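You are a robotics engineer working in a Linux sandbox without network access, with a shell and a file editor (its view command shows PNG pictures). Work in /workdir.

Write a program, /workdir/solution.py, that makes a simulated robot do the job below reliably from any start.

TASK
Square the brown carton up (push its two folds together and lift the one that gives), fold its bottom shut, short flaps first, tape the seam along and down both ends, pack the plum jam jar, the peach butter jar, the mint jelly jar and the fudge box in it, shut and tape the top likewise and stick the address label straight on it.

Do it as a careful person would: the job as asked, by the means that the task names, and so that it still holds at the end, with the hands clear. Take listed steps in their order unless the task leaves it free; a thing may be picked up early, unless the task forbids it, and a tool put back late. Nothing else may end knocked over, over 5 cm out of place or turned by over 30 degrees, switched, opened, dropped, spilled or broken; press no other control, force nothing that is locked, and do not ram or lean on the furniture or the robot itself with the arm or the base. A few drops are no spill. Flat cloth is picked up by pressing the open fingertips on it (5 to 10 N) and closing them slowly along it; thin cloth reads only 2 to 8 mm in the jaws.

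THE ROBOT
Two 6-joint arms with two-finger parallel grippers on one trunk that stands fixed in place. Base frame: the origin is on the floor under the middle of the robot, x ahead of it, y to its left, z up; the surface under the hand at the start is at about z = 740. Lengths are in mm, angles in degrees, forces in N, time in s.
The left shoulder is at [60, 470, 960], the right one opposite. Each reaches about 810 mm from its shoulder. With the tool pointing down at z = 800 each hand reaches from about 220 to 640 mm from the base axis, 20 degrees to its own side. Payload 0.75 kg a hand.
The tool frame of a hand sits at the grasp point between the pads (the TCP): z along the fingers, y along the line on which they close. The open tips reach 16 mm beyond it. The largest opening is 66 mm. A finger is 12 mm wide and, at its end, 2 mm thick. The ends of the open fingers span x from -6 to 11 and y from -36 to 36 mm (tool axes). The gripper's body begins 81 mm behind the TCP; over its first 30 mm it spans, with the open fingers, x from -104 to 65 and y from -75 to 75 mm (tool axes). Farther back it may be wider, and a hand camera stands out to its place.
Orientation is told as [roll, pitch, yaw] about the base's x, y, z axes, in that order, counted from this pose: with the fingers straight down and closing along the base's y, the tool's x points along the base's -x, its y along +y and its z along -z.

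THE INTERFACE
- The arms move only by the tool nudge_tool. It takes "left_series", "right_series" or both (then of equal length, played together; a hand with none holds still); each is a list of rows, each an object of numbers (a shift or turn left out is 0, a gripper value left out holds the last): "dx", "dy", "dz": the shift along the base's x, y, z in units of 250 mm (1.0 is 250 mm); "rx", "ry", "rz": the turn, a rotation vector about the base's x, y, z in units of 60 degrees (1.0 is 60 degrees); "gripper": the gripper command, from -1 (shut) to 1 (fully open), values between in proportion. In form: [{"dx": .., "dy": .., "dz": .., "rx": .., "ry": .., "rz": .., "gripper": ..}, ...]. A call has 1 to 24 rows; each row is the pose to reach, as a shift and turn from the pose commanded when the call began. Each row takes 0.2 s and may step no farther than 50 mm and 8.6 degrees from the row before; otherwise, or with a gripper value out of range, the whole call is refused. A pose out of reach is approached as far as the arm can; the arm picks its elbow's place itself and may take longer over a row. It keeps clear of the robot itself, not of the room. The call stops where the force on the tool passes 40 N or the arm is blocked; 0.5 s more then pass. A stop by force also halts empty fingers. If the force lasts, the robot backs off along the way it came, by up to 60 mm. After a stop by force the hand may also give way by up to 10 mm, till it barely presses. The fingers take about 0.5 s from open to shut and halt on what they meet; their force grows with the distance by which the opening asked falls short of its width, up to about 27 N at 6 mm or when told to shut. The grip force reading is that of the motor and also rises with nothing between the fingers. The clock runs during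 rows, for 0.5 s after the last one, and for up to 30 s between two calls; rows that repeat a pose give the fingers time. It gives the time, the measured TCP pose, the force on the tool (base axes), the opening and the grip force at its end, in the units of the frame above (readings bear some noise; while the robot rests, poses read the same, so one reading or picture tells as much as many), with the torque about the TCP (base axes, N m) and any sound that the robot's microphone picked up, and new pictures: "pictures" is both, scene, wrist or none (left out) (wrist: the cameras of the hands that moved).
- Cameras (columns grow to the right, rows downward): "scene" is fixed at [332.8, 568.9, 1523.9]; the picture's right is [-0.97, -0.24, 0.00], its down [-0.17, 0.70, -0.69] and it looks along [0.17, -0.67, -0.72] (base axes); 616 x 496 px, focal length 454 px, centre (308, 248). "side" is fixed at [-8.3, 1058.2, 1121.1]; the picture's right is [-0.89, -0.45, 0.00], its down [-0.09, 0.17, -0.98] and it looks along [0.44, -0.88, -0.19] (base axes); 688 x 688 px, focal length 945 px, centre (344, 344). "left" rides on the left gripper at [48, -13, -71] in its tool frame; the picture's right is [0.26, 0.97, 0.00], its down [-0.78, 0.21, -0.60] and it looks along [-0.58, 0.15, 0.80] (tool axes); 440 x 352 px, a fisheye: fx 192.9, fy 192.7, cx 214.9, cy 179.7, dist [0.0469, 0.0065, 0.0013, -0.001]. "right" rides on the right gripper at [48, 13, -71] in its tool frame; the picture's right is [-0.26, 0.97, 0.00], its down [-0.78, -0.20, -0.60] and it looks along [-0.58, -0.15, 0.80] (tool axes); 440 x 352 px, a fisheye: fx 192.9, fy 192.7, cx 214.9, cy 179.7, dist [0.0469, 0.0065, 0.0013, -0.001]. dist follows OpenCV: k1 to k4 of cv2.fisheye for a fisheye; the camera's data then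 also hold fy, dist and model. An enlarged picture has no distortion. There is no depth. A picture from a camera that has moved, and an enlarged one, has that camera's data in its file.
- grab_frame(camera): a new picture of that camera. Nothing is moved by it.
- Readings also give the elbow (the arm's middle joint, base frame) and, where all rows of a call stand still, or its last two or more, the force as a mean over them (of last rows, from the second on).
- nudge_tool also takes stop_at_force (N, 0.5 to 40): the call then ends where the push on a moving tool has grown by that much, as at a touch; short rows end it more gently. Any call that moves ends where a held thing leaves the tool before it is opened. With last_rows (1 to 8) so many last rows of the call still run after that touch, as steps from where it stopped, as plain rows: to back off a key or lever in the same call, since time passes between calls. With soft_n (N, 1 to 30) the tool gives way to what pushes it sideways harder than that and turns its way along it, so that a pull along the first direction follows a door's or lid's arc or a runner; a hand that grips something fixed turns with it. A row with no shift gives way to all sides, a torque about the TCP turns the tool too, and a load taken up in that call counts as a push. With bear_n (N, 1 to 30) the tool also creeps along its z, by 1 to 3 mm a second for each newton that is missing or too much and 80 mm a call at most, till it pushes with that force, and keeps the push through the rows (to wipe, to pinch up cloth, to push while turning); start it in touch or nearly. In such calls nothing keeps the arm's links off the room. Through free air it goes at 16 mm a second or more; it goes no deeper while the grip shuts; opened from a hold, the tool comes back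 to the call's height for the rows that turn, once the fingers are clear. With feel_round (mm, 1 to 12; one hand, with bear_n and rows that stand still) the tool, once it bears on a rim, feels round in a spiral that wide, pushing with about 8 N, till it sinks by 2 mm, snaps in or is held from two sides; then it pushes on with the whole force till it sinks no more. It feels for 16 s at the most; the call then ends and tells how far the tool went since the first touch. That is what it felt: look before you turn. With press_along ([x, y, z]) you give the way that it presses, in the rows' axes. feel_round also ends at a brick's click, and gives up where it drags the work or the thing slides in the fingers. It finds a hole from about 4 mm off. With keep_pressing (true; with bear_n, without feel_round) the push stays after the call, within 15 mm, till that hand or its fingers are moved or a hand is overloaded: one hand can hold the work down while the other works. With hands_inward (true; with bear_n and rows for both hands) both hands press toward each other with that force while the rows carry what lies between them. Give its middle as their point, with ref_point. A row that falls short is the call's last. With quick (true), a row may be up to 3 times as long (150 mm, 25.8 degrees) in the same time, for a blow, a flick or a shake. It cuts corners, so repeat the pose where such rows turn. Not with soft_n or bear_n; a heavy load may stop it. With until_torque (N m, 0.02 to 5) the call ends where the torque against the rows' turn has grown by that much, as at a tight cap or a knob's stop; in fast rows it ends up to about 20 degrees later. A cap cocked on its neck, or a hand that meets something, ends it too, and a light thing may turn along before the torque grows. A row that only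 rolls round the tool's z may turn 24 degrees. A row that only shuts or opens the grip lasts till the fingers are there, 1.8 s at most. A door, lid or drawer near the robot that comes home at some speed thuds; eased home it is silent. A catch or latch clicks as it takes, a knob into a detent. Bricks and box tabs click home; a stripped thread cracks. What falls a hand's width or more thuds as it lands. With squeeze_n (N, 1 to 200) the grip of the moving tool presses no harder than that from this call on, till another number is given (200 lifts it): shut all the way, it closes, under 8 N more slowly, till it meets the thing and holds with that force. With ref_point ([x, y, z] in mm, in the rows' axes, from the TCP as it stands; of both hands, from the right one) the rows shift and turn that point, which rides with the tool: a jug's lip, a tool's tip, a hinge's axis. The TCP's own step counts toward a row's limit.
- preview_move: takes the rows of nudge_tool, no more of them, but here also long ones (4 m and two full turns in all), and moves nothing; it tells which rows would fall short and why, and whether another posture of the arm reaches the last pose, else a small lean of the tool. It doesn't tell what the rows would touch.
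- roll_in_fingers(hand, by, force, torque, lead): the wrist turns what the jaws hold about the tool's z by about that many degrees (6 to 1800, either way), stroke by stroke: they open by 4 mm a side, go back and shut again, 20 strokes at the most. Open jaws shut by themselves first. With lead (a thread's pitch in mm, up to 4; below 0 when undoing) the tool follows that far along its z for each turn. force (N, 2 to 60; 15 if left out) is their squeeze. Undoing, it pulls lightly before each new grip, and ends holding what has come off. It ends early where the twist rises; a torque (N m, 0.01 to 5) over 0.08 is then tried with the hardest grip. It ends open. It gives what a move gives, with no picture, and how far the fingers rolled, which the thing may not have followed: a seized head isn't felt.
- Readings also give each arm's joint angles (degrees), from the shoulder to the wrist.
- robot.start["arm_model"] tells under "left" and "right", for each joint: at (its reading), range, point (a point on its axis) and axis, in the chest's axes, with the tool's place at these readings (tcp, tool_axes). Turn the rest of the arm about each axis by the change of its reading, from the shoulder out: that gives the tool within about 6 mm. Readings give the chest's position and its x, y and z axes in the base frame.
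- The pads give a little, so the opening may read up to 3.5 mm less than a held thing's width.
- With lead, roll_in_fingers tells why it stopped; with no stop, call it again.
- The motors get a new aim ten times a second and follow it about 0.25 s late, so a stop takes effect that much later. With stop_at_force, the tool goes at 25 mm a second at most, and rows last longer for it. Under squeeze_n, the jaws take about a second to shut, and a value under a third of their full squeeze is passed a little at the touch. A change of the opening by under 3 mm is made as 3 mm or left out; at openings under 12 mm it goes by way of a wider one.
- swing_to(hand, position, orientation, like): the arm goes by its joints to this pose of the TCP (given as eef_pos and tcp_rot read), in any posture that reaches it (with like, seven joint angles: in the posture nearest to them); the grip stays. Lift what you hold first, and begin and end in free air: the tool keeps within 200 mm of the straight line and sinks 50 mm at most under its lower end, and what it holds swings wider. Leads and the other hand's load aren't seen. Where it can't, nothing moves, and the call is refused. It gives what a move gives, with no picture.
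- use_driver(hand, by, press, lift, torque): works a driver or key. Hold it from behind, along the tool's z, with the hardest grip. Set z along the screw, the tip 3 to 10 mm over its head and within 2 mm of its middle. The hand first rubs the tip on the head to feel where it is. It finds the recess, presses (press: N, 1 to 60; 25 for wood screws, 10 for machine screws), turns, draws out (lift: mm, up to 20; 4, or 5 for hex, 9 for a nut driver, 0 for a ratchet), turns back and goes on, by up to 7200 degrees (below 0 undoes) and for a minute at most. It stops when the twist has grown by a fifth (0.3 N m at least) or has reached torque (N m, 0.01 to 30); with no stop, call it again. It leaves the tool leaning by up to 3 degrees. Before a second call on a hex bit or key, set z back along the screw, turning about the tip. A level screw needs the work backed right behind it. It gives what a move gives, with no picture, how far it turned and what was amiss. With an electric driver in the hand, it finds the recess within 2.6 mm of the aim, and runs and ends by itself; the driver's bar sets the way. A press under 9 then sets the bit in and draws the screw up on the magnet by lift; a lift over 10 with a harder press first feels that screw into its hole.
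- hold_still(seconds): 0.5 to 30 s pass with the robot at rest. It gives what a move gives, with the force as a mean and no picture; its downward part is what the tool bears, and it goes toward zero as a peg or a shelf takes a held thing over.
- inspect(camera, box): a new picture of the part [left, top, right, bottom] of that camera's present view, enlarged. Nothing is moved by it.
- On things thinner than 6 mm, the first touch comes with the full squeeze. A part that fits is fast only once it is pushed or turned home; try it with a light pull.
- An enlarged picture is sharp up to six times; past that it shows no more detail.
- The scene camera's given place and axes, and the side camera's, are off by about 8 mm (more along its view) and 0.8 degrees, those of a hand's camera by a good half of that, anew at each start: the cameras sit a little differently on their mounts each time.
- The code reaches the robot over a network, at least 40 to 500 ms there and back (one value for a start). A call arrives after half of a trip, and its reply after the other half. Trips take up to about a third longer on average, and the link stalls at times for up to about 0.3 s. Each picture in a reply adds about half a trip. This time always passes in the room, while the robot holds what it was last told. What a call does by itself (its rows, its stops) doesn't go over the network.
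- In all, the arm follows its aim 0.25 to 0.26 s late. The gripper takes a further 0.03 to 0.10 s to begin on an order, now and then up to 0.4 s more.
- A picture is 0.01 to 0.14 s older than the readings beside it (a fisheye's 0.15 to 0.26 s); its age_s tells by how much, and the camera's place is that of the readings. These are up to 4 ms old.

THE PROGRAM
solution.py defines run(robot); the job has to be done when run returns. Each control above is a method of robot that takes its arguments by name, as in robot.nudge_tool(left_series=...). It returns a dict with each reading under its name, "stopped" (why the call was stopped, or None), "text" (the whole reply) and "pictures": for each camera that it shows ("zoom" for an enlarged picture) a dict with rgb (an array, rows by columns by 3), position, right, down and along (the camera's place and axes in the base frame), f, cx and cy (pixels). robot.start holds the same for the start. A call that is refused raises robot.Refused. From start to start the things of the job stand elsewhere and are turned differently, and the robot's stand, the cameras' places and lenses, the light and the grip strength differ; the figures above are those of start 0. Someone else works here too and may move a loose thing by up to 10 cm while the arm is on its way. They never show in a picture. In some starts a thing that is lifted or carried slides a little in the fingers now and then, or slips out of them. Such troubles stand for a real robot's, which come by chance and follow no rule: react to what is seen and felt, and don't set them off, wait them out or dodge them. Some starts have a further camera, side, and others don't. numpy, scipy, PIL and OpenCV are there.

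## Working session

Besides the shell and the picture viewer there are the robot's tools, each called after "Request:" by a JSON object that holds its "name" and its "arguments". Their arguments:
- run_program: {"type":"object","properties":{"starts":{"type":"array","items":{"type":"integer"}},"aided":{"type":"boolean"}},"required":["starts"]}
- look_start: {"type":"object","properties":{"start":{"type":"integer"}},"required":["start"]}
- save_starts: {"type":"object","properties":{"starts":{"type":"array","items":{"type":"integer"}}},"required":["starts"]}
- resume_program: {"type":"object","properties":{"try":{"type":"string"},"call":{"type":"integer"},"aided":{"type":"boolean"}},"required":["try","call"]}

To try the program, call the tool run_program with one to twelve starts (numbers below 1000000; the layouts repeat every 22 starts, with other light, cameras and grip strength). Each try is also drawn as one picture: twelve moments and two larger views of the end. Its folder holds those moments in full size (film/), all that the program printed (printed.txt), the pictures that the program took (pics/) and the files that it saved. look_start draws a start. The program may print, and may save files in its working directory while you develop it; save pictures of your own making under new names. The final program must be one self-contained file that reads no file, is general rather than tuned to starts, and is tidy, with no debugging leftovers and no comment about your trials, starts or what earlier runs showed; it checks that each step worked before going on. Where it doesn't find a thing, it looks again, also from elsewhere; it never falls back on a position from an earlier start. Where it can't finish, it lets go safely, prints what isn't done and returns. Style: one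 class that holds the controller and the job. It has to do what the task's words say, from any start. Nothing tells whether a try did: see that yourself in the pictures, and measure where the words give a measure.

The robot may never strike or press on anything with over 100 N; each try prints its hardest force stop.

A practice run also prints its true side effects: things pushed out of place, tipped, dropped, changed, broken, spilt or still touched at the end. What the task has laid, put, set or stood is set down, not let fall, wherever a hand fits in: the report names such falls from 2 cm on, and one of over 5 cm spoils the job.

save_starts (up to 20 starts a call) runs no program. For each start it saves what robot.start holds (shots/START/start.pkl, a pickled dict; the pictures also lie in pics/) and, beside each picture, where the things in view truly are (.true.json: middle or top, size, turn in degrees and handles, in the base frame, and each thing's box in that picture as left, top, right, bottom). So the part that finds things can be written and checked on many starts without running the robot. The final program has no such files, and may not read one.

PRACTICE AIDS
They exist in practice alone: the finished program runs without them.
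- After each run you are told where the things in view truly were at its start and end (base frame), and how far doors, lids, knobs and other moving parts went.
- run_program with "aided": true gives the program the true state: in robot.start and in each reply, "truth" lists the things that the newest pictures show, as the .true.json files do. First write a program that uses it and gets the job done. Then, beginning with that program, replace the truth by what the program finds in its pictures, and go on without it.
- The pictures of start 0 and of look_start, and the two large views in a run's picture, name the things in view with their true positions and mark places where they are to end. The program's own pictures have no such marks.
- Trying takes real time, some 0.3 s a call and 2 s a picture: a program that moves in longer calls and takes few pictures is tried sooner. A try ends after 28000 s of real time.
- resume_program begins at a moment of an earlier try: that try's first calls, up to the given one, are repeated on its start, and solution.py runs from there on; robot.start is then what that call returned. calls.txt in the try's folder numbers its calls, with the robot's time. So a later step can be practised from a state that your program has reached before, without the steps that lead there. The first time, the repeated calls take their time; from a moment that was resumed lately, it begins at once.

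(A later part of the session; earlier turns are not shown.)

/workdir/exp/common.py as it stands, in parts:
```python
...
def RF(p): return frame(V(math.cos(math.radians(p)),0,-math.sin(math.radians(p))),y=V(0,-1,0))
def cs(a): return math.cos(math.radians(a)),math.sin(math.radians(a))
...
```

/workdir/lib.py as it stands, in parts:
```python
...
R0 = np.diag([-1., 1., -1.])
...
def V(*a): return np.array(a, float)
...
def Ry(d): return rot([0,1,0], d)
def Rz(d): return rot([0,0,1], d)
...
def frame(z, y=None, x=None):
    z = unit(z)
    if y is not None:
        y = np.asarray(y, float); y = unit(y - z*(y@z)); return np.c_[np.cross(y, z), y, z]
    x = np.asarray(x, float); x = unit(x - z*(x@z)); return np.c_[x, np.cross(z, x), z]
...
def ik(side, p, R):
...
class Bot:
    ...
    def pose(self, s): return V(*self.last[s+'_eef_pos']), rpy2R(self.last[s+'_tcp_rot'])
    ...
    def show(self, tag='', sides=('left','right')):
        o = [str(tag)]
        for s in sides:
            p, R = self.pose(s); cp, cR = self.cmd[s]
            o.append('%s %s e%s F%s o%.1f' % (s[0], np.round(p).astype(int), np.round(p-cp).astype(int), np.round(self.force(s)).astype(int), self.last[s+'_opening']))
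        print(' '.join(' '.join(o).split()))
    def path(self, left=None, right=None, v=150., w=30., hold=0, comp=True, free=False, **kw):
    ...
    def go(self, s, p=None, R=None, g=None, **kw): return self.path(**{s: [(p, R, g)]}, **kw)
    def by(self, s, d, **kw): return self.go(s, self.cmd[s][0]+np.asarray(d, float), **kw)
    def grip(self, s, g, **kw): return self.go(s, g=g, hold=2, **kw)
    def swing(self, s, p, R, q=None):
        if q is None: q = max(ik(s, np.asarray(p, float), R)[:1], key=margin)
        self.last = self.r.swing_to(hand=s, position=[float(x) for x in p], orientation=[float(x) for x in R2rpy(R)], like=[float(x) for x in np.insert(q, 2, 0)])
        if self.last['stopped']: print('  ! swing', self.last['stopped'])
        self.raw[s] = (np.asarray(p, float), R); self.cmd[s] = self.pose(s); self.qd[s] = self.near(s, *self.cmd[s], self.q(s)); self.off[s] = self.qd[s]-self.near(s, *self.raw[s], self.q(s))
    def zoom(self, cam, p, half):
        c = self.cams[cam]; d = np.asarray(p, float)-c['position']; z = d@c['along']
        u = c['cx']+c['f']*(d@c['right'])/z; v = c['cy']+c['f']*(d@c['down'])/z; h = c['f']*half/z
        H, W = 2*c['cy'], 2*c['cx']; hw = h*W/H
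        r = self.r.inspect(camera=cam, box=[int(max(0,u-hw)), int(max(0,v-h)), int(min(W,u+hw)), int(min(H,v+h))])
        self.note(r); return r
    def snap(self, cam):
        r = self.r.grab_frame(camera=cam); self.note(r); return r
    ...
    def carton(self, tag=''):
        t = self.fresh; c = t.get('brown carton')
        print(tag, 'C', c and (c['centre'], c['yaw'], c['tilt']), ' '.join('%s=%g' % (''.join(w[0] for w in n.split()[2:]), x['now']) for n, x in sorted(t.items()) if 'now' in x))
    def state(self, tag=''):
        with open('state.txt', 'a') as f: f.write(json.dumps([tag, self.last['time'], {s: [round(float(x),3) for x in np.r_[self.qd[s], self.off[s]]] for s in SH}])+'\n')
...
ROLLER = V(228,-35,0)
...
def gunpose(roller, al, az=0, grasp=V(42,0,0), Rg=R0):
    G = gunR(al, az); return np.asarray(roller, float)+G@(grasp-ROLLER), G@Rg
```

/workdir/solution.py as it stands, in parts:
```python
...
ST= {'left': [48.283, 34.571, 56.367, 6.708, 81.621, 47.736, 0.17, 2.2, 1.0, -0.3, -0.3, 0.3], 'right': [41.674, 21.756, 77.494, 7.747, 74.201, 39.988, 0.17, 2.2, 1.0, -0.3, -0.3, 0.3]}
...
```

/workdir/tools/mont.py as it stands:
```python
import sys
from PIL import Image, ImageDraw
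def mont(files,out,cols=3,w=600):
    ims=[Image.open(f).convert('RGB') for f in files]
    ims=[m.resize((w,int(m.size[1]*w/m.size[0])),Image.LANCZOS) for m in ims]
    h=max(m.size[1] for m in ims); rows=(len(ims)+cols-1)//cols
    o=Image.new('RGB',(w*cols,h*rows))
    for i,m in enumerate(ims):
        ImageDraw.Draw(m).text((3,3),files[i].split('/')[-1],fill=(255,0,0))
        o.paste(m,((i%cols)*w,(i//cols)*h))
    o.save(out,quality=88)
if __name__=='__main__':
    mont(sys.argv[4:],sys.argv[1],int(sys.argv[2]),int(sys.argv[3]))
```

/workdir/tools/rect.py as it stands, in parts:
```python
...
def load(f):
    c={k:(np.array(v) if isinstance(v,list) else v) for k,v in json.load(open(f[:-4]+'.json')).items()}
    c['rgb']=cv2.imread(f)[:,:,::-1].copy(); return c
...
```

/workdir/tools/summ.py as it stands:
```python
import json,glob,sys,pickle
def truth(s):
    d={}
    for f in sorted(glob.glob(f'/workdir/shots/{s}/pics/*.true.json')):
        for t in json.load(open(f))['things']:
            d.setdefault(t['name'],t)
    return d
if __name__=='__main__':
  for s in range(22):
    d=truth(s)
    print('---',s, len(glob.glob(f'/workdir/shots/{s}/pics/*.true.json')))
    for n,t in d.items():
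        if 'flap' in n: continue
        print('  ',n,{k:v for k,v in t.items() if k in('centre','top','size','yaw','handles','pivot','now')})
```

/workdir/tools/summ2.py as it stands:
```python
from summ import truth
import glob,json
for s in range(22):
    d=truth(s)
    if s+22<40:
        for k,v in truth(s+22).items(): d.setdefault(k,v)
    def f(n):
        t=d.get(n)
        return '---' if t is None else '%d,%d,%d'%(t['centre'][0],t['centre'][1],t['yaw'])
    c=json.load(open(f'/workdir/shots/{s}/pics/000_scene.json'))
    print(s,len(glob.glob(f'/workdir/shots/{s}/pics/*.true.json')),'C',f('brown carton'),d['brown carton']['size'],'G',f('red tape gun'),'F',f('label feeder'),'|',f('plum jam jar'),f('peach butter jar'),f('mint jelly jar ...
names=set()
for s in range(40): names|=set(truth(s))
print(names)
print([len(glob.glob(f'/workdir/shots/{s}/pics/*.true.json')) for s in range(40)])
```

```bash
cd /workdir; cat mk; cat pv; cat exp/common.py; cat exp/e10.py; cat exp/e5.py; ls runs* tries* 2>/dev/null | head -50
```

```text
#!/bin/bash
# usage: ./mk exp/file.py start [run tag]   (prints the call number to resume from)
cat lib.py > solution.py
python3 - "$2" "$3" "$4" >> solution.py <<'P'
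import json,sys,glob
s=sys.argv[1]
print('Bot.cams={k:{a:(np.array(b) if isinstance(b,list) else b) for a,b in v.items()} for k,v in',{c:json.load(open(f'/workdir/shots/{s}/pics/000_{c}.json')) for c in('scene','side')},'.items()}')
st=None
if sys.argv[2]:
    d=glob.glob('/workdir/runs/%03d*'%int(sys.argv[2]))[0]
    tag,t,st=[x for x in map(json.loads,open(d+'/state.txt')) if str(x[0])==sys.argv[3]][-1]
    n=[l.split()[0] for l in open(d+'/calls.txt') if l.split()[0].isdigit() and float(l.split()[1])<=t+.051][-1]
    print('resume',d,n,file=sys.stderr)
print('ST=',st)
P
cat exp/common.py $1 >> solution.py
python3 -c "import ast;ast.parse(open('/workdir/solution.py').read())"
#!/bin/bash
# usage: ./pv run cols width [first last]: montage of the run's pictures to view/a.jpg
d=$(ls -d runs/$(printf %03d $1)*); f=$(ls $d/pics/*.png | grep -v /000_ | sed -n "${4:-1},${5:-99}p")
python3 tools/mont.py view/a.jpg $2 $3 $f
def RS(k,t): return Rx(-k*t)@frame(V(0,0,-1),x=V(0,-k,0))
def RY(k,t): return Rx(-k*t)@R0
def RF(p): return frame(V(math.cos(math.radians(p)),0,-math.sin(math.radians(p))),y=V(0,-1,0))
def cs(a): return math.cos(math.radians(a)),math.sin(math.radians(a))
K=(('left',1),('right',-1))
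def run(robot):
    b=Bot(robot,ST)
    C=V(402,-32,910); Y=Rz(3)
    def look(t): b.show(t); b.zoom('scene',C,170); b.carton()
    def far(a,out=0,lift=0): 
        return tip(C+Y@(V(74.5,0,0)+Ry(-a)@V(lift,-72-out,45)),Y@Ry(-a)@RS(-1,60))
    def near(x,h,p=25): return tip(C+Y@V(x,-10,h),Y@RF(p))
    def narc(a,r=58,out=0): c,n=cs(a); return near(-74.5+r*n-(2+out)*c,r*c+(2+out)*n+3)
    b.path(**{s:[(b.cmd[s][0]+V(-20,k*70,70),None,66*(k<0))] for s,k in K},free=True)
    b.swing('left',*near(-110,110)); b.swing('right',*far(0,70))
    b.path(left=[narc(0,58,15)],right=[far(0)],v=60); b.grip('right',0); look('pinch')
    b.path(left=[narc(a) for a in (0,15,30)],right=[far(0),far(5),far(15)],v=50); look(30)
    b.path(left=[narc(a) for a in (45,55,65)],right=[far(30),far(50),far(68)],v=50); look(65)
    b.path(left=[near(-10,35),near(20,37),near(20,27)],v=50); look('both')
    b.go('right',*far(68,0,3),14,hold=2); b.go('right',*far(68,50,3),v=50); look('let go')
    b.go('left',*near(17,0),v=40); look('hold')
    b.state('hold')
def run(robot):
    b=Bot(robot,ST)
    H=V(397,-290,769); G=Rz(6); U=-12; g=H+G@V(U,0,0)
    b.swing('right',g+V(0,0,150),G@R0); b.go('right',g+V(0,0,60),G@R0,50); b.go('right',g,v=60)
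    b.grip('right',0)
    def T():
        t=b.fresh.get('red tape gun'); print(t and (t['centre'],t['yaw'],t['tilt'],t['handles'],t['foot_top_z']), b.last['right_wrist_torque']); return t
    b.path(right=[(g+V(10,0,100),None),(g+V(50,5,200),None),(g+V(80,8,290),None)],v=80); b.show('lift',['right']); b.zoom('scene',g+V(80,0,200),200); T()
    b.go('right',R=G@Ry(-25)@R0); b.show('tilt',['right']); b.zoom('scene',g+V(80,0,200),200); t=T()
    b.snap('right')
    ga=math.radians(90-t['tilt']-25); print('gamma',math.degrees(ga))
    Rg=frame(V(math.cos(ga),0,-math.sin(ga)),y=V(0,1,0))
    def gp(p,al): return gunpose(p,al,90,V(U,0,0),Rg)
    b.go('right',*gp(V(440,40,850),60),w=20); b.show('work',['right']); b.zoom('scene',V(440,-30,930),200); T()
    b.swing('left',V(465,150,900),R0); b.go('left',*tip((465,145,765),R0),30); b.go('left',*tip((465,145,743),R0),v=20); b.show('hold')
    b.go('right',*gp(V(440,20,790),60),w=20);
    b.state('ready')
    for z in (775,770,765,760,755,750):
        b.go('right',*gp(V(440,20,z),60),v=40); b.show(z,['right'])
    b.zoom('scene',V(440,0,790),90); T()
    for y in (0,-40,-100):
        b.go('right',*gp(V(440,y,750),60),v=40); b.show(y,['right'])
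    b.zoom('scene',V(440,-50,790),110); T()
    b.state('laid')
    b.go('right',*gp(V(440,-120,790),60),v=40); b.show('up',['right'])
    b.zoom('scene',V(440,-50,790),110); T(); print(b.fresh.keys())
runs:
003_start0
004_start2
005_start2
006_start2
007_start2
008_start2
009_start2
010_start2
011_start2
012_start2
013_start2
014_start2
015_start2
016_start2
017_start2
018_start2
019_start2
020_start2
021_start2
022_start2
023_start2
024_start2
025_start2
```

```bash
cd /workdir
ls runs/025_start2 runs/025_start2/pics runs/025_start2/film; cat shots/2/pics/000_scene.true.json | python3 -c "
import json,sys
d=json.load(sys.stdin)
for x in (d['things'] if isinstance(d,dict) else d): print(x)
"; python3 tools/summ2.py 2>/dev/null | head -60
```

```text
runs/025_start2:
calls.txt
film
film.png
pics
printed.txt
solution.py
state.txt

runs/025_start2/film:
00_90s.png
01_90s.png
02_96s.png
03_96s.png
04_96s.png
05_102s.png
06_102s.png
07_108s.png
08_108s.png
09_108s.png
10_113s.png
11_113s.png

runs/025_start2/pics:
103_zoom.json
103_zoom.png
105_zoom.json
105_zoom.png
107_zoom.json
107_zoom.png
110_zoom.json
110_zoom.png
113_zoom.json
113_zoom.png
115_zoom.json
115_zoom.png
{'name': 'brown carton', 'centre': [465.0, 82.0, 742.0], 'size': [200.0, 96.0, 4.0], 'yaw': -90.0, 'tilt': 0, 'foot_top_z': [740.0, 743.0]}
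{'name': 'plum jam jar', 'centre': [665.0, 209.0, 773.0], 'size': [52.0, 52.0, 66.0], 'yaw': -21.0, 'tilt': 0, 'foot_top_z': [740.0, 806.0], 'box': [351, 357, 385, 405]}
{'name': 'brown carton inside', 'top': [423.0, 82.0, 816.0], 'size': [188.0, 133.0], 'yaw': -90.0}
{'name': 'peach butter jar', 'centre': [664.0, 446.0, 773.0], 'size': [52.0, 52.0, 66.0], 'yaw': -117.0, 'tilt': 0, 'foot_top_z': [740.0, 806.0], 'box': [492, 408, 536, 459]}
{'name': 'mint jelly jar', 'centre': [583.0, -393.0, 773.0], 'size': [52.0, 52.0, 66.0], 'yaw': -55.0, 'tilt': 0, 'foot_top_z': [740.0, 806.0], 'box': [89, 231, 122, 269]}
{'name': 'fudge box', 'centre': [712.0, -365.0, 760.0], 'size': [80.0, 45.0, 40.0], 'yaw': 94.0, 'tilt': 0, 'foot_top_z': [740.0, 780.0], 'box': [48, 281, 103, 321]}
{'name': 'address label', 'centre': [415.0, 380.0, 815.0], 'size': [76.0, 114.0, 0.0], 'yaw': -90.0, 'tilt': 0, 'foot_top_z': [814.0, 816.0], 'box': [476, 268, 528, 322]}
{'name': 'brown carton left bottom flap', 'centre': [384.0, 110.0, 748.0], 'handles': [[355.0, 87.0, 749.0]], 'moves': 'turns', 'axis': [0.0, -1.0, 0.03], 'pivot': [421.0, 110.0, 748.0], 'now': 0.0, 'shut_open': [90.0, 0.0], 'box': [328, 246, 403, 289]}
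{'name': 'label feeder', 'centre': [441.0, 380.0, 777.0], 'size': [120.0, 118.0, 75.0], 'yaw': -90.0, 'tilt': 0, 'foot_top_z': [740.0, 815.0], 'box': [453, 275, 537, 363]}
{'name': 'brown carton left wall', 'centre': [465.0, 110.0, 748.0], 'moves': 'turns', 'axis': [-1.0, 0.0, 0.0], 'pivot': [465.0, 38.0, 749.0], 'now': 2.0, 'shut_open': [90.0, 0.0], 'box': [310, 267, 394, 322]}
{'name': 'brown carton front bottom flap', 'centre': [380.0, 82.0, 742.0], 'handles': [[351.0, 115.0, 742.0]], 'moves': 'turns', 'axis': [0.0, 1.0, 0.0], 'pivot': [417.0, 82.0, 742.0], 'now': 0.0, 'shut_open': [90.0, 0.0], 'box': [327, 247, 403, 288]}
{'name': 'brown carton left top flap', 'centre': [546.0, 110.0, 748.0], 'handles': [[575.0, 110.0, 748.0]], 'moves': 'turns', 'axis': [0.0, 1.0, -0.03], 'pivot': [509.0, 110.0, 748.0], 'now': 0.0, 'shut_open': [90.0, 0.0], 'box': [296, 296, 378, 349]}
{'name': 'brown carton front top flap', 'centre': [550.0, 82.0, 742.0], 'handles': [[579.0, 82.0, 742.0]], 'moves': 'turns', 'axis': [0.0, -1.0, 0.0], 'pivot': [513.0, 82.0, 742.0], 'now': 0.0, 'shut_open': [90.0, 0.0], 'box': [269, 300, 378, 352]}
{'name': 'brown carton back bottom flap', 'centre': [380.0, -62.0, 751.0], 'handles': [[351.0, -95.0, 751.0]], 'moves': 'turns', 'axis': [0.0, -1.0, 0.0], 'pivot': [417.0, -62.0, 751.0], 'now': 0.0, 'shut_open': [90.0, 0.0], 'box': [245, 221, 339, 265]}
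{'name': 'brown carton back wall', 'centre': [465.0, -62.0, 751.0], 'moves': 'turns', 'axis': [-1.0, 0.0, 0.0], 'pivot': [465.0, -162.0, 749.0], 'now': 178.0, 'shut_open': [90.0, 0.0], 'box': [220, 240, 328, 298]}
{'name': 'brown carton right bottom flap', 'centre': [384.0, -90.0, 744.0], 'handles': [[355.0, -67.0, 743.0]], 'moves': 'turns', 'axis': [0.0, 1.0, -0.03], 'pivot': [421.0, -90.0, 744.0], 'now': -0.0, 'shut_open': [90.0, 0.0]}
0 4 C 447,60,-79 [200.0, 96.0, 4.0] G 439,-263,6 F 479,301,-54 | 674,227,-86 618,63,-141 595,-428,21 455,-438,-142 [332.8, 568.9, 1523.9] [740.0, 743.0]
1 4 C 465,32,-90 [200.0, 96.0, 4.0] G 489,-313,6 F 441,330,-90 | 465,185,-122 686,249,137 575,-487,116 468,-491,-56 [165.5, 653.2, 1374.9] [740.0, 743.0]
2 4 C 465,82,-90 [200.0, 96.0, 4.0] G --- F 441,380,-90 | 665,209,-21 664,446,-117 583,-393,-55 712,-365,94 [1204.2, 324.1, 1563.6] [740.0, 743.0]
3 4 C 419,161,-101 [200.0, 96.0, 4.0] G 439,-213,6 F 428,463,-56 | 563,370,15 584,476,-104 501,-444,-145 684,-348,-18 [-72.2, 986.8, 1682.6] [740.0, 743.0]
4 4 C 409,-12,-74 [200.0, 96.0, 4.0] G 439,-363,6 F --- | 569,288,84 689,328,153 727,-484,-175 336,-528,-174 [90.3, 720.1, 1744.0] [740.0, 743.0]
5 4 C 465,182,-90 [200.0, 96.0, 4.0] G 489,-163,6 F 441,480,-90 | 648,325,-102 493,345,-11 650,-309,-155 527,-335,-108 [8.7, 944.8, 1706.4] [740.0, 743.0]
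6 4 C 415,132,-90 [200.0, 96.0, 4.0] G 439,-213,6 F 391,430,-90 | 279,447,-25 630,157,79 593,-56,69 501,-423,-166 [-31.9, 1422.6, 1757.2] [740.0, 743.0]
7 4 C 453,36,-100 [200.0, 96.0, 4.0] G 439,-313,6 F 391,330,-90 | 508,362,-164 283,252,31 405,-509,-80 529,-451,39 [996.4, 244.8, 1656.7] [740.0, 743.0]
8 4 C 386,99,-85 [200.0, 96.0, 4.0] G --- F 454,354,-122 | 620,-123,-42 642,270,167 545,-446,100 741,-407,-13 [12.9, -617.6, 1690.2] [740.0, 743.0]
9 4 C 402,13,-82 [200.0, 96.0, 4.0] G --- F 523,301,-65 | 486,439,29 504,176,174 561,-446,-170 661,-170,172 [222.6, -578.9, 1658.4] [740.0, 743.0]
10 4 C 425,117,-95 [200.0, 96.0, 4.0] G 439,-213,6 F 409,441,-103 | 531,321,68 379,308,-78 706,-194,-50 404,-459,36 [35.5, 1244.1, 2030.1] [740.0, 743.0]
11 4 C 384,72,-79 [200.0, 96.0, 4.0] G --- F 385,280,-85 | 597,365,-34 431,476,-103 459,-510,74 681,-314,71 [-360.8, 430.1, 1966.3] [740.0, 743.0]
12 4 C 443,7,-71 [200.0, 96.0, 4.0] G 489,-363,6 F --- | 650,-94,-150 694,172,-123 748,-460,-147 527,-538,-96 [377.0, 554.2, 1597.8] [740.0, 743.0]
13 4 C 501,161,-92 [200.0, 96.0, 4.0] G 439,-213,6 F 391,430,-90 | 507,366,-42 634,317,-69 664,-345,-157 563,-383,175 [282.3, -519.6, 1620.7] [740.0, 743.0]
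14 4 C 386,21,20 [200.0, 96.0, 4.0] G 439,-313,6 F 379,255,-72 | 642,171,-117 588,284,141 664,-423,-89 474,-163,59 [161.4, 1072.6, 1955.6] [740.0, 743.0]
15 4 C 475,-2,-109 [200.0, 96.0, 4.0] G 439,-413,6 F 352,243,-86 | 561,210,69 651,-87,-65 329,-549,-86 643,-213,41 [1123.8, 684.9, 1645.3] [740.0, 743.0]
16 4 C 395,25,-91 [200.0, 96.0, 4.0] G 439,-313,6 F 518,394,-77 | 688,231,-163 439,236,-159 648,-356,7 615,-144,-161 [206.0, 745.7, 1414.7] [740.0, 743.0]
17 4 C 416,-11,-99 [200.0, 96.0, 4.0] G --- F 429,288,-95 | 640,378,106 503,162,83 651,-199,123 685,-422,43 [748.2, -484.6, 1699.3] [740.0, 743.0]
18 4 C 369,-97,-62 [200.0, 96.0, 4.0] G 439,-413,6 F 476,196,-119 | 616,-104,-114 512,355,9 433,-595,84 649,-278,35 [383.5, 573.5, 1620.6] [740.0, 743.0]
19 4 C 401,107,-75 [200.0, 96.0, 4.0] G 439,-213,6 F --- | 608,142,15 497,286,-42 686,-239,56 423,-390,13 [-44.3, 363.5, 1676.9] [740.0, 743.0]
20 4 C 451,50,-91 [200.0, 96.0, 4.0] G 439,-263,6 F 449,296,-85 | 598,195,-175 598,282,41 662,-90,76 493,-469,102 [1312.7, -261.3, 1812.1] [740.0, 743.0]
21 4 C 415,132,-90 [200.0, 96.0, 4.0] G 439,-213,6 F 391,430,-90 | 630,59,-81 623,299,-121 518,-406,36 658,-238,30 [13.7, 909.4, 1716.7] [740.0, 743.0]
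{'brown carton right bottom flap', 'brown carton back top flap', 'address label', 'brown carton front top flap', 'brown carton right top flap', 'mint jelly jar', 'label feeder', 'brown carton inside', 'peach butter jar', 'red tape gun', 'brown carton', 'brown carton back bottom flap', 'brown carton left bottom flap', 'brown carton right wall', 'brown carton front bottom flap', 'brown carton back wall', 'brown carton left top flap', 'plum jam jar', 'fudge box', 'brown carton left wall'}
[4, 4, 4, 4, 4, 4, 4, 4, 4, 4, 4, 4, 4, 4, 4, 4, 4, 4, 4, 4, 4, 4, 4, 4, 4, 4, 4, 4, 4, 4, 4, 4, 4, 4, 4, 4, 4, 4, 4, 4]
```

View /workdir/start0/pics/000_side.png

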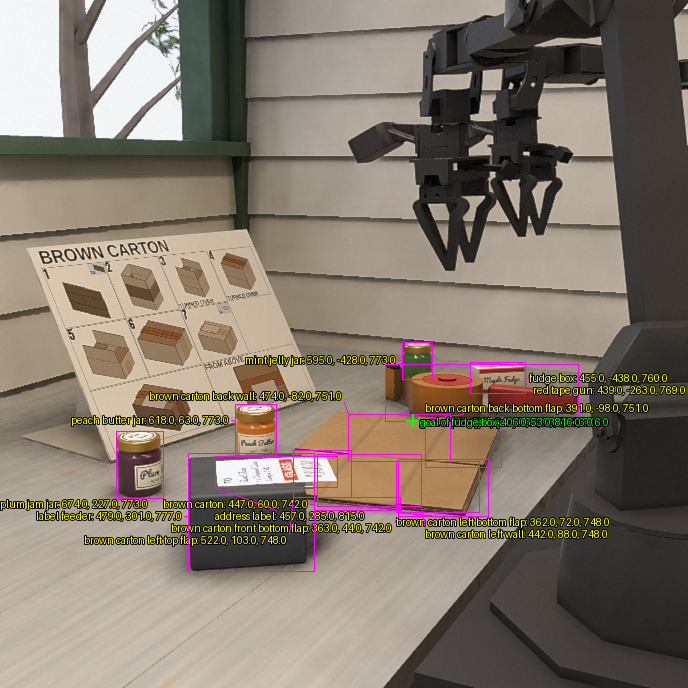

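View /workdir/runs/025_start2/film.png

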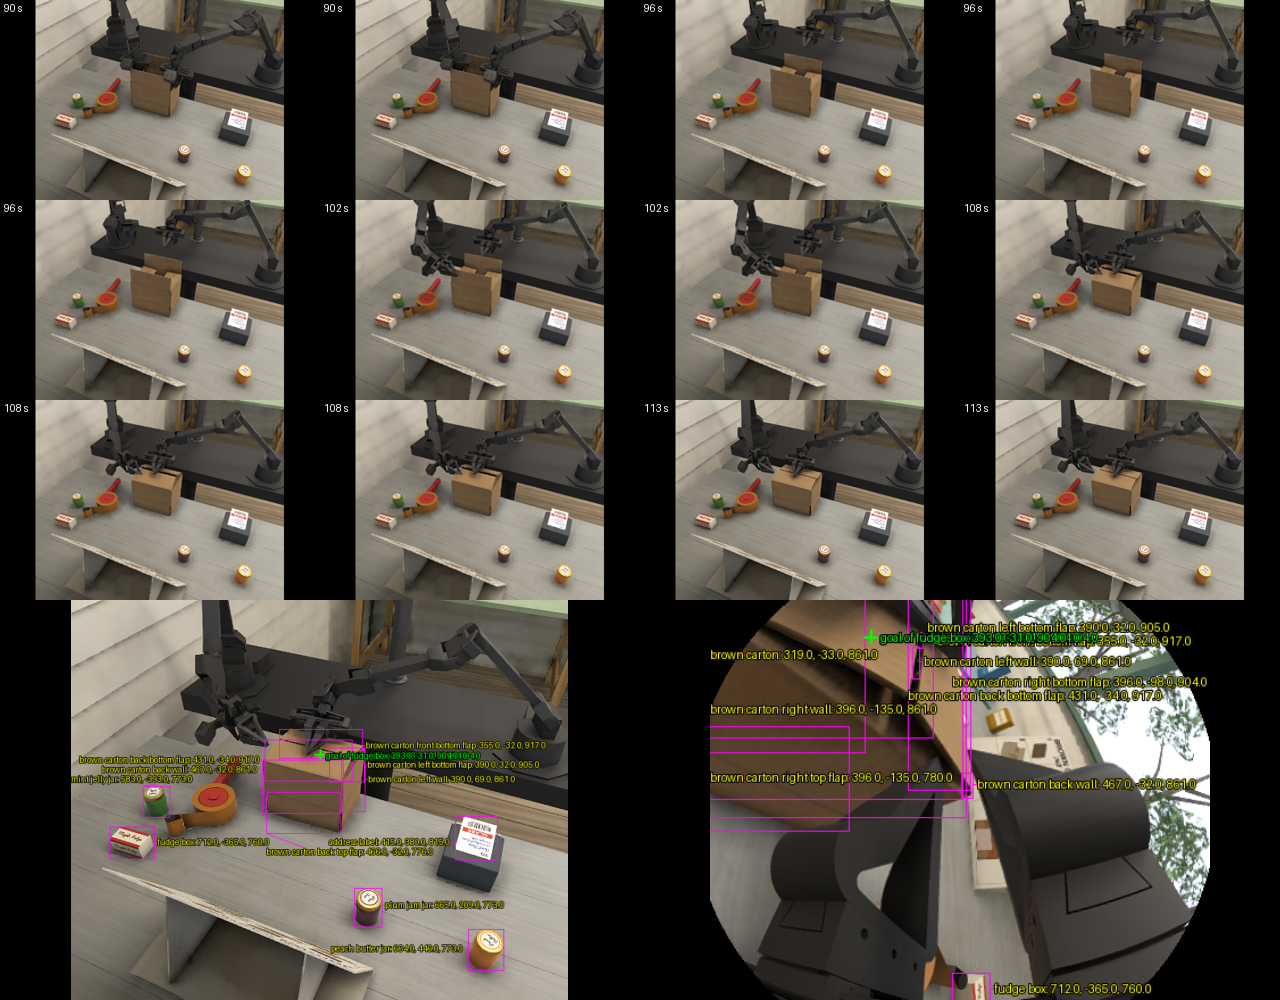

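```bash
cd /workdir; cat runs/012_start2/printed.txt | cut -c1-260; ls view; cat runs/025_start2/printed.txt | cut -c1-200
```

```text
lift r [ 466 -284 1054] e[ 0 0 -4] F[-6 -2 -7] o21.7
([500.0, -264.0, 941.0], -1.0, 75, [[478.0, -281.0, 1032.0]], [783.0, 1099.0]) [-0.03, 0.07, 0.0]
tilt r [ 464 -282 1054] e[-1 1 -5] F[ 5 2 -3] o21.7
([511.0, -260.0, 946.0], 1.0, 70, [[482.0, -278.0, 1035.0]], [789.0, 1104.0]) [-0.09, 0.36, 0.01]
gamma -5.0
work r [ 440 -51 1066] e[ 0 -1 -10] F[-5 -5 -7] o21.7
([447.0, 24.0, 966.0], 91.0, 89, [[448.0, -34.0, 1041.0]], [801.0, 1132.0]) [-0.28, -0.12, -0.05]
hold l [466 142 766] e[ 1 -3 7] F[-3 2 13] o29.4 r [ 441 -50 1062] e[ 1 0 -14] F[-1 0 -5] o23.1
775 r [ 446 -76 1013] e[ 6 -6 13] F[ 1 -5 13] o22.0
770 r [ 447 -76 1012] e[ 7 -6 16] F[ 0 -7 18] o22.0
765 r [ 450 -76 1011] e[10 -7 21] F[ 0 -9 22] o22.0
760 r [ 451 -78 1008] e[11 -8 23] F[ 0 -10 22] o22.0
755 r [ 452 -78 1006] e[12 -9 25] F[ 0 -12 25] o21.7
750 r [ 453 -79 1004] e[13 -9 28] F[ -1 -12 24] o21.7
([454.0, -3.0, 912.0], 95.0, 90, [[459.0, -64.0, 985.0]], [748.0, 1076.0]) [-0.16, 0.18, 0.14]
0 r [443 -90 992] e[ 3 -1 17] F[4 1 9] o22.8
-40 r [ 441 -125 990] e[ 1 4 14] F[4 3 6] o22.8
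-100 r [ 440 -184 991] e[ 1 5 15] F[3 3 6] o22.8
([445.0, -101.0, 908.0], 91.0, 88, [[447.0, -171.0, 972.0]], [747.0, 1069.0]) [1.12, -0.14, -0.08]
up r [ 440 -211 1010] e[ 0 -1 -6] F[ 1 0 -7] o21.7
([443.0, -142.0, 913.0], 94.0, 90, [[447.0, -199.0, 989.0]], [748.0, 1079.0]) [-0.24, -0.09, -0.05]
dict_keys(['brown carton', 'plum jam jar', 'brown carton inside', 'peach butter jar', 'mint jelly jar', 'fudge box', 'address label', 'brown carton left wall', 'brown carton left top flap', 'brown carton left bottom flap', 'brown carton front top flap', 'brown
a.jpg
b.jpg
scenes.jpg
pinch l [296 -48 975] e[-1 -1 -3] F[ 0 -2 1] o0.0 r [ 483 -112 963] e[2 2 0] F[-4 -1 1] o2.4
 C ([324.0, -35.0, 861.0], -86.0, 90) bbf=2 btf=0.2 bw=92.7 fbf=0.4 lbf=92 lw=87.3 rbf=93.3 rtf=-0 rw=87.3
30 l [332 -51 972] e[-9 -6 1] F[-6 8 4] o0.0 r [ 474 -120 961] e[ 7 -5 0] F[10 1 -2] o2.4
 C ([330.0, -34.0, 861.0], -89.0, 90) bbf=16.1 btf=0.2 bw=92.6 fbf=24.7 lbf=91.9 lw=87.4 rbf=93.3 rtf=-0 rw=87.4
65 l [357 -50 947] e[-9 -6 1] F[-6 0 4] o0.0 r [ 442 -123 933] e[10 -7 3] F[ 7 -1 3] o2.4
 C ([322.0, -35.0, 861.0], -88.0, 90) bbf=68.2 btf=0.2 bw=92.2 fbf=64 lbf=91.9 lw=87.8 rbf=93.3 rtf=-0 rw=87.8
both l [406 -44 947] e[-2 -2 3] F[-3 0 4] o0.0 r [ 438 -120 932] e[ 6 -4 2] F[4 0 4] o2.4
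 C ([317.0, -33.0, 861.0], -88.0, 90) bbf=68.4 btf=0.2 bw=91.6 fbf=65.1 lbf=91.9 lw=88.4 rbf=93.3 rtf=-0 rw=88.4
let go l [408 -43 947] e[ 0 -2 3] F[-2 1 6] o0.0 r [ 436 -166 934] e[0 0 2] F[ 4 2 -2] o13.6
 C ([318.0, -33.0, 861.0], -88.0, 90) bbf=65.4 btf=0.8 bw=91.6 fbf=64.7 lbf=91.9 lw=88.4 rbf=93.3 rtf=-0 rw=88.4
hold l [408 -44 931] e[ 3 -2 14] F[ 1 -2 9] o0.0 r [ 436 -166 935] e[0 0 2] F[ 4 3 -2] o13.6
 C ([319.0, -33.0, 861.0], -88.0, 90) bbf=78.4 btf=1.4 bw=91.5 fbf=78.2 lbf=91.9 lw=88.5 rbf=93.3 rtf=-0 rw=88.5
```

```bash
cd /workdir; for r in runs/00[3-8]* runs/01[012]*; do echo $r $(ls $r/pics | grep png | tr '\n' ' '); done; ls exp; cat exp/e1.py exp/e2.py 2>/dev/null | head -60
```

```text
runs/003_start0
runs/004_start2
runs/005_start2
runs/006_start2
runs/007_start2 000_left.png 000_right.png 000_scene.png 000_side.png 007_zoom.png 008_zoom.png 010_zoom.png 014_zoom.png 016_zoom.png 018_zoom.png 020_zoom.png 023_zoom.png 026_zoom.png
runs/008_start2 014_zoom.png 015_zoom.png 019_zoom.png
runs/010_start2 000_left.png 000_right.png 000_scene.png 000_side.png 003_zoom.png 007_zoom.png
runs/011_start2 000_left.png 000_right.png 000_scene.png 000_side.png 006_zoom.png 008_zoom.png 010_zoom.png 014_zoom.png 015_right.png 028_zoom.png 033_zoom.png
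runs/012_start2 000_left.png 000_right.png 000_scene.png 000_side.png 007_zoom.png 010_zoom.png 011_right.png 013_zoom.png 026_zoom.png 031_zoom.png 033_zoom.png
common.py
e1.py
e10.py
e2.py
e3.py
e4.py
e5.py
e6.py
e7.py
e8.py
e9.py
def run(robot):
    b=Bot(robot)
    P=V(330,300,950)
    c=b.cams['side']; d=unit(P+V(0,0,60)-c['position'])
    b.go('left',P,Rz(-68)@R0,66); b.show('a',['left']); print(b.last['text'])
    b.zoom('side',P+V(0,0,70),130)
    b.snap('left')
    b.go('left',P,Rz(22)@R0); b.show('b',['left'])
    b.zoom('side',P+V(0,0,70),130)
    b.go('left',P,Rz(-68)@R0,0); b.show('c',['left'])
    b.zoom('side',P+V(0,0,30),70)
    b.snap('left')
    robot.inspect(camera='left',box=[110,90,330,266])
    b.go('left',V(400,220,850),R0); b.show('d',['left'])
    for z in (800,780,770,765,760,755,750,745,740,735,730,740,750,760,770,780):
        b.go('left',V(400,220,z),R0,v=50); b.show(z,['left'])
        if z==750: b.zoom('side',V(400,220,760),50);b.zoom('scene',V(400,220,760),80)
    for d in [(10,0,0)]*3+[(-10,0,0)]*3+[(0,10,0)]*3+[(0,-10,0)]*3+[(2,0,0)]*4:
        b.by('left',d); b.show(d,['left'])
    b.go('left',V(400,220,730),R0,v=25,stop_at_force=5); b.show('stop',['left'])
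    b.by('left',(0,0,30)); b.show('up',['left'])
    b.swing('right',V(400,-200,900),R0); b.show('sw',['right'])
    b.by('right',(0,0,0)); b.show('sw',['right'])
    print(robot.preview_move(right_series=[dict(dx=1.),dict(dx=2.)])['text'])
def run(robot):
    b=Bot(robot); out=[]
    q0=V(30,20,80,20,70,10)
    for s in SH: b.swing(s,*fk(s,q0)[:2],q=q0)
    q=q0.copy()
    def mv(**kw):
        b.path(**{s:[fk(s,q)[:2]] for s in SH},**kw)
        out.append(np.r_[q,ik('left',*b.pose('left'))[0],ik('right',*b.pose('right'))[0],b.force('left'),b.force('right'),b.last['time']])
    mv()
    for j in range(6):
        for d in [3]+[-.4]*8+[-3,0,0]+[.4]*8:
            q[j]+=d; mv()
    rng=np.random.default_rng(0)
    for i in range(25):
        q[:]=q0+rng.uniform(-1,1,6)*V(20,12,15,30,20,40); mv(); mv()
    np.save('id.npy',np.array(out))ls: cannot access 'runs/003_start0/pics': No such file or directory
ls: cannot access 'runs/004_start2/pics': No such file or directory
ls: cannot access 'runs/005_start2/pics': No such file or directory
ls: cannot access 'runs/006_start2/pics': No such file or directory
```

```bash
cd /workdir; cat >> exp/common.py <<'E'
from scipy.optimize import least_squares
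def gun_truth(b,G0):
    t=b.fresh.get('red tape gun')
    if not t: return None
    H=V(*t['handles'][0]); d=V(*t['centre'])-H
    def f(x):
        G=Rot.from_rotvec(x).as_matrix()@G0
        return np.r_[G@V(92,27,0)-d, (math.degrees(math.acos(abs(G[2,2]) if t['tilt']<=90 and 0 else G[2,2]))-t['tilt'])*1.5, x*.5]
    r=least_squares(f,V(.01,.01,.01)); G=Rot.from_rotvec(r.x).as_matrix()@G0
    return H,G,r.cost
def gun_report(b,G0,tag=''):
    g=gun_truth(b,G0)
    if g is None: print(tag,'no gun'); return None
    H,G,c=g; p,R=b.pose('right'); Rg=G.T@R; gr=G.T@(p-H)
    print(tag,'roller',np.round(H+G@ROLLER),'u',np.round(G[:,0],2).tolist(),'w',np.round(G[:,2],2).tolist(),'grasp',np.round(gr),'gam %.0f inplane %.0f'%(math.degrees(math.atan2(Rg[2,2],Rg[0,2])),math.degrees(math.asin(Rg[1,2]))),'c%.1f'%c)
    return gr,Rg,G
E
cat > /tmp/t.py <<'E'
exec(open('lib.py').read()); exec(open('exp/common.py').read())
G=Rz(6); g=V(397,-290,769)+G@V(-10,0,0)
for y in (0,180):
  print(y,ik('right',g,G@Rz(y)@R0))
  for ga in (30,45,60):
    c,n=cs(ga); Rg=frame(V(c,0,n),y=V(0,1 if y==0 else -1,0))
    for rol,al in (((393,95,861),75),((393,84,925),70),((393,0,925),55),((393,-150,925),35),((393,-150,861),25),((393,-150,861),55)):
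        p,R=gunpose(V(*rol),al,90,V(-10,0,0),Rg); print(ga,rol,al,p,ik('right',p,R)[:1])
E
python3 /tmp/t.py
```

```text
0 [array([ 28.7,  26.2, 115.2,   0. ,  38.6,  22.7]), array([  28.7,   26.2,  115.2, -180. ,  -38.6, -157.3])]
30 (393, 95, 861) 75 [ 393.    67.2 1099.9] []
30 (393, 84, 925) 70 [ 393.    35.5 1160.6] []
30 (393, 0, 925) 55 [ 393.  -107.8 1140. ] [array([48.4, -1.4, 87.5, -3.4, 49.2, 59.3])]
30 (393, -150, 925) 35 [ 393.  -324.9 1090.2] [array([  0.8, -22.2, 125.9,  62.7,  52.2, -13.6])]
30 (393, -150, 861) 25 [ 393.  -350.9  993.3] [array([ -9.2,  -9. , 140.6,  88.1,  58.8, -49.7])]
30 (393, -150, 861) 55 [ 393.  -257.8 1076. ] [array([ 25.9, -18.2, 117. ,  20.9,  39.9,  24.4])]
45 (393, 95, 861) 75 [ 393.    67.2 1099.9] [array([ 69. ,  46.1,  22.1, -36.9,  81.9,  70.6])]
45 (393, 84, 925) 70 [ 393.    35.5 1160.6] [array([ 67.2,  35.4,  30.4, -34.6,  79.6,  71.1])]
45 (393, 0, 925) 55 [ 393.  -107.8 1140. ] [array([ 55.7,  -3.6,  95. , -32.4,  41.6,  85.8])]
45 (393, -150, 925) 35 [ 393.  -324.9 1090.2] [array([  8.7, -29.3, 134.7,  68.6,  30. , -15.5])]
45 (393, -150, 861) 25 [ 393.  -350.9  993.3] [array([ -2.7, -15. , 150. , 111.7,  46.4, -64.8])]
45 (393, -150, 861) 55 [ 393.  -257.8 1076. ] [array([ 34.4, -22.5, 125.6,  -9.6,  22.6,  56.3])]
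60 (393, 95, 861) 75 [ 393.    67.2 1099.9] [array([ 72.6,  40.3,  40.9, -55.8,  72.3,  86.1])]
60 (393, 84, 925) 70 [ 393.    35.5 1160.6] [array([ 71.2,  31. ,  45.9, -53.9,  71.2,  85.9])]
60 (393, 0, 925) 55 [ 393.  -107.8 1140. ] [array([ 62.3,  -2.4, 100.1, -63.4,  45.1, 115.1])]
60 (393, -150, 925) 35 [ 393.  -324.9 1090.2] [array([ 21.6, -32.6, 141.5, 122. ,   4.2, -64.4])]
60 (393, -150, 861) 25 [ 393.  -350.9  993.3] [array([ 10.1, -17.1, 156.8, 152.9,  40.2, -94.4])]
60 (393, -150, 861) 55 [ 393.  -257.8 1076. ] [array([ 44.1, -22.4, 132.3, -75.2,  24.2, 123.9])]
180 [array([  28.7,   26.2,  115.2,    0. ,   38.6, -157.3]), array([  28.7,   26.2,  115.2, -180. ,  -38.6,   22.7])]
30 (393, 95, 861) 75 [ 393.    67.2 1099.9] []
30 (393, 84, 925) 70 [ 393.    35.5 1160.6] []
30 (393, 0, 925) 55 [ 393.  -107.8 1140. ] [array([  48.4,   -1.4,   87.5,   -3.4,   49.2, -120.7])]
30 (393, -150, 925) 35 [ 393.  -324.9 1090.2] [array([  0.8, -22.2, 125.9,  62.7,  52.2, 166.4])]
30 (393, -150, 861) 25 [ 393.  -350.9  993.3] [array([ -9.2,  -9. , 140.6,  88.1,  58.8, 130.3])]
30 (393, -150, 861) 55 [ 393.  -257.8 1076. ] [array([  25.9,  -18.2,  117. ,   20.9,   39.9, -155.6])]
45 (393, 95, 861) 75 [ 393.    67.2 1099.9] [array([  69. ,   46.1,   22.1,  -36.9,   81.9, -109.4])]
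45 (393, 84, 925) 70 [ 393.    35.5 1160.6] [array([  67.2,   35.4,   30.4,  -34.6,   79.6, -108.9])]
45 (393, 0, 925) 55 [ 393.  -107.8 1140. ] [array([ 55.7,  -3.6,  95. , -32.4,  41.6, -94.2])]
45 (393, -150, 925) 35 [ 393.  -324.9 1090.2] [array([  8.7, -29.3, 134.7,  68.6,  30. , 164.5])]
45 (393, -150, 861) 25 [ 393.  -350.9  993.3] [array([ -2.7, -15. , 150. , 111.7,  46.4, 115.2])]
45 (393, -150, 861) 55 [ 393.  -257.8 1076. ] [array([  34.4,  -22.5,  125.6,   -9.6,   22.6, -123.7])]
60 (393, 95, 861) 75 [ 393.    67.2 1099.9] [array([ 72.6,  40.3,  40.9, -55.8,  72.3, -93.9])]
60 (393, 84, 925) 70 [ 393.    35.5 1160.6] [array([ 71.2,  31. ,  45.9, -53.9,  71.2, -94.1])]
60 (393, 0, 925) 55 [ 393.  -107.8 1140. ] [array([ 62.3,  -2.4, 100.1, -63.4,  45.1, -64.9])]
60 (393, -150, 925) 35 [ 393.  -324.9 1090.2] [array([ 21.6, -32.6, 141.5, 122. ,   4.2, 115.6])]
60 (393, -150, 861) 25 [ 393.  -350.9  993.3] [array([ 10.1, -17.1, 156.8, 152.9,  40.2,  85.6])]
60 (393, -150, 861) 55 [ 393.  -257.8 1076. ] [array([ 44.1, -22.4, 132.3, -75.2,  24.2, -56.1])]
```

```bash
cd /workdir; python3 tools/mont.py view/a.jpg 4 400 runs/012_start2/pics/0{07_zoom,10_zoom,11_right,13_zoom,26_zoom,31_zoom,33_zoom}.png runs/011_start2/pics/015_right.png
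```

```text
(no output)
```

View /workdir/view/a.jpg

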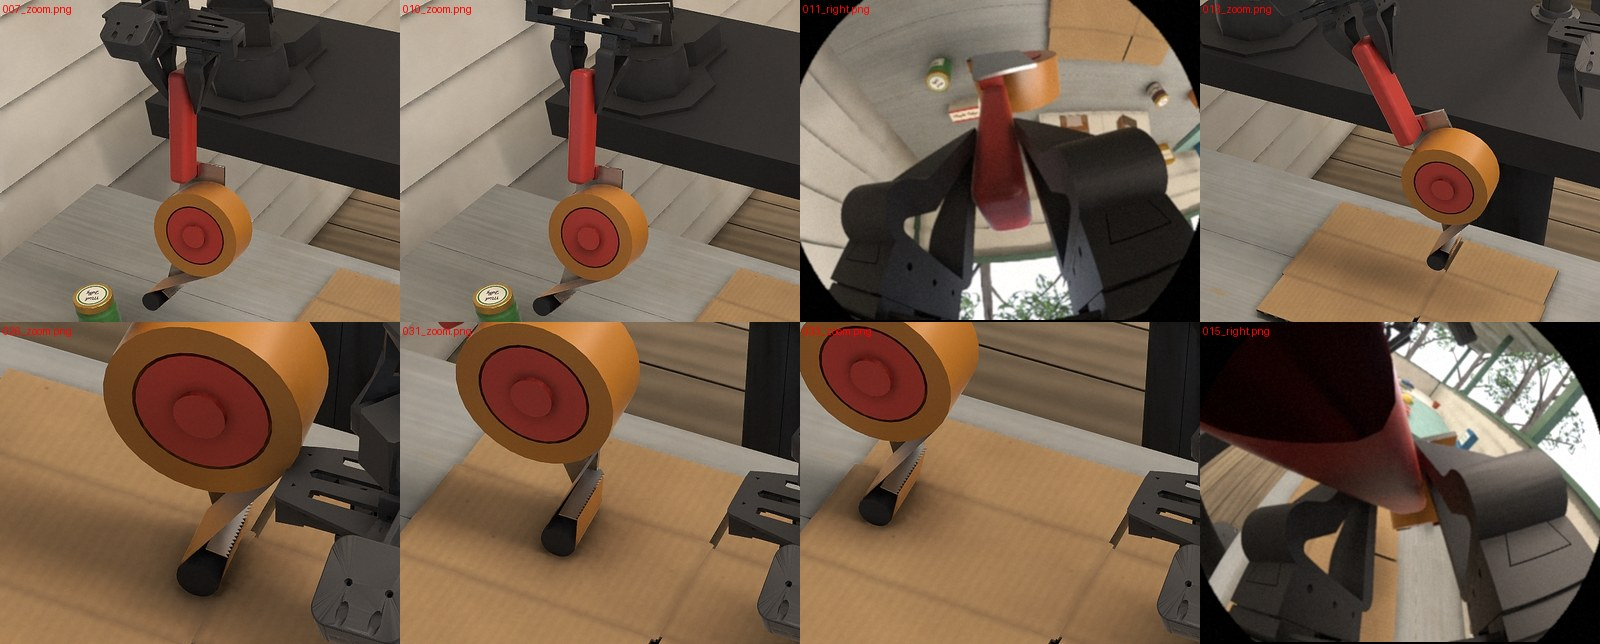

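```bash
cd /workdir; cat > exp/e11.py <<'E'
def run(robot):
    b=Bot(robot,ST)
    C=V(393,-33,911)
    b.by('left',(0,0,-15),v=40); b.show('press')
    b.by('right',(0,-60,80),g=50)
    H=V(397,-290,769); G=Rz(6); U=-10; g=H+G@V(U,0,0)
    b.swing('right',g+V(0,0,150),G@R0); b.go('right',g+V(0,0,60),G@R0,50); b.go('right',g,v=60)
    b.grip('right',0)
    b.path(right=[(g+V(10,0,100),None),(g+V(50,5,200),None),(g+V(80,8,290),None)],v=80); b.show('lift')
    b.zoom('scene',g+V(60,100,170),260); b.carton(); gun_report(b,G@Ry(75),'lift')
    p=V(450,-290,1080)
    for t in (30,60,45):
        b.go('right',p,G@Ry(-t)@R0,w=20); b.zoom('scene',p-V(0,0,120),220); gr,Rg,Gn=gun_report(b,G@Ry(85),t); b.snap('right')
    b.state('hang')
E
./mk exp/e11.py 2 25 hold
```

```text
resume /workdir/runs/025_start2 89
```

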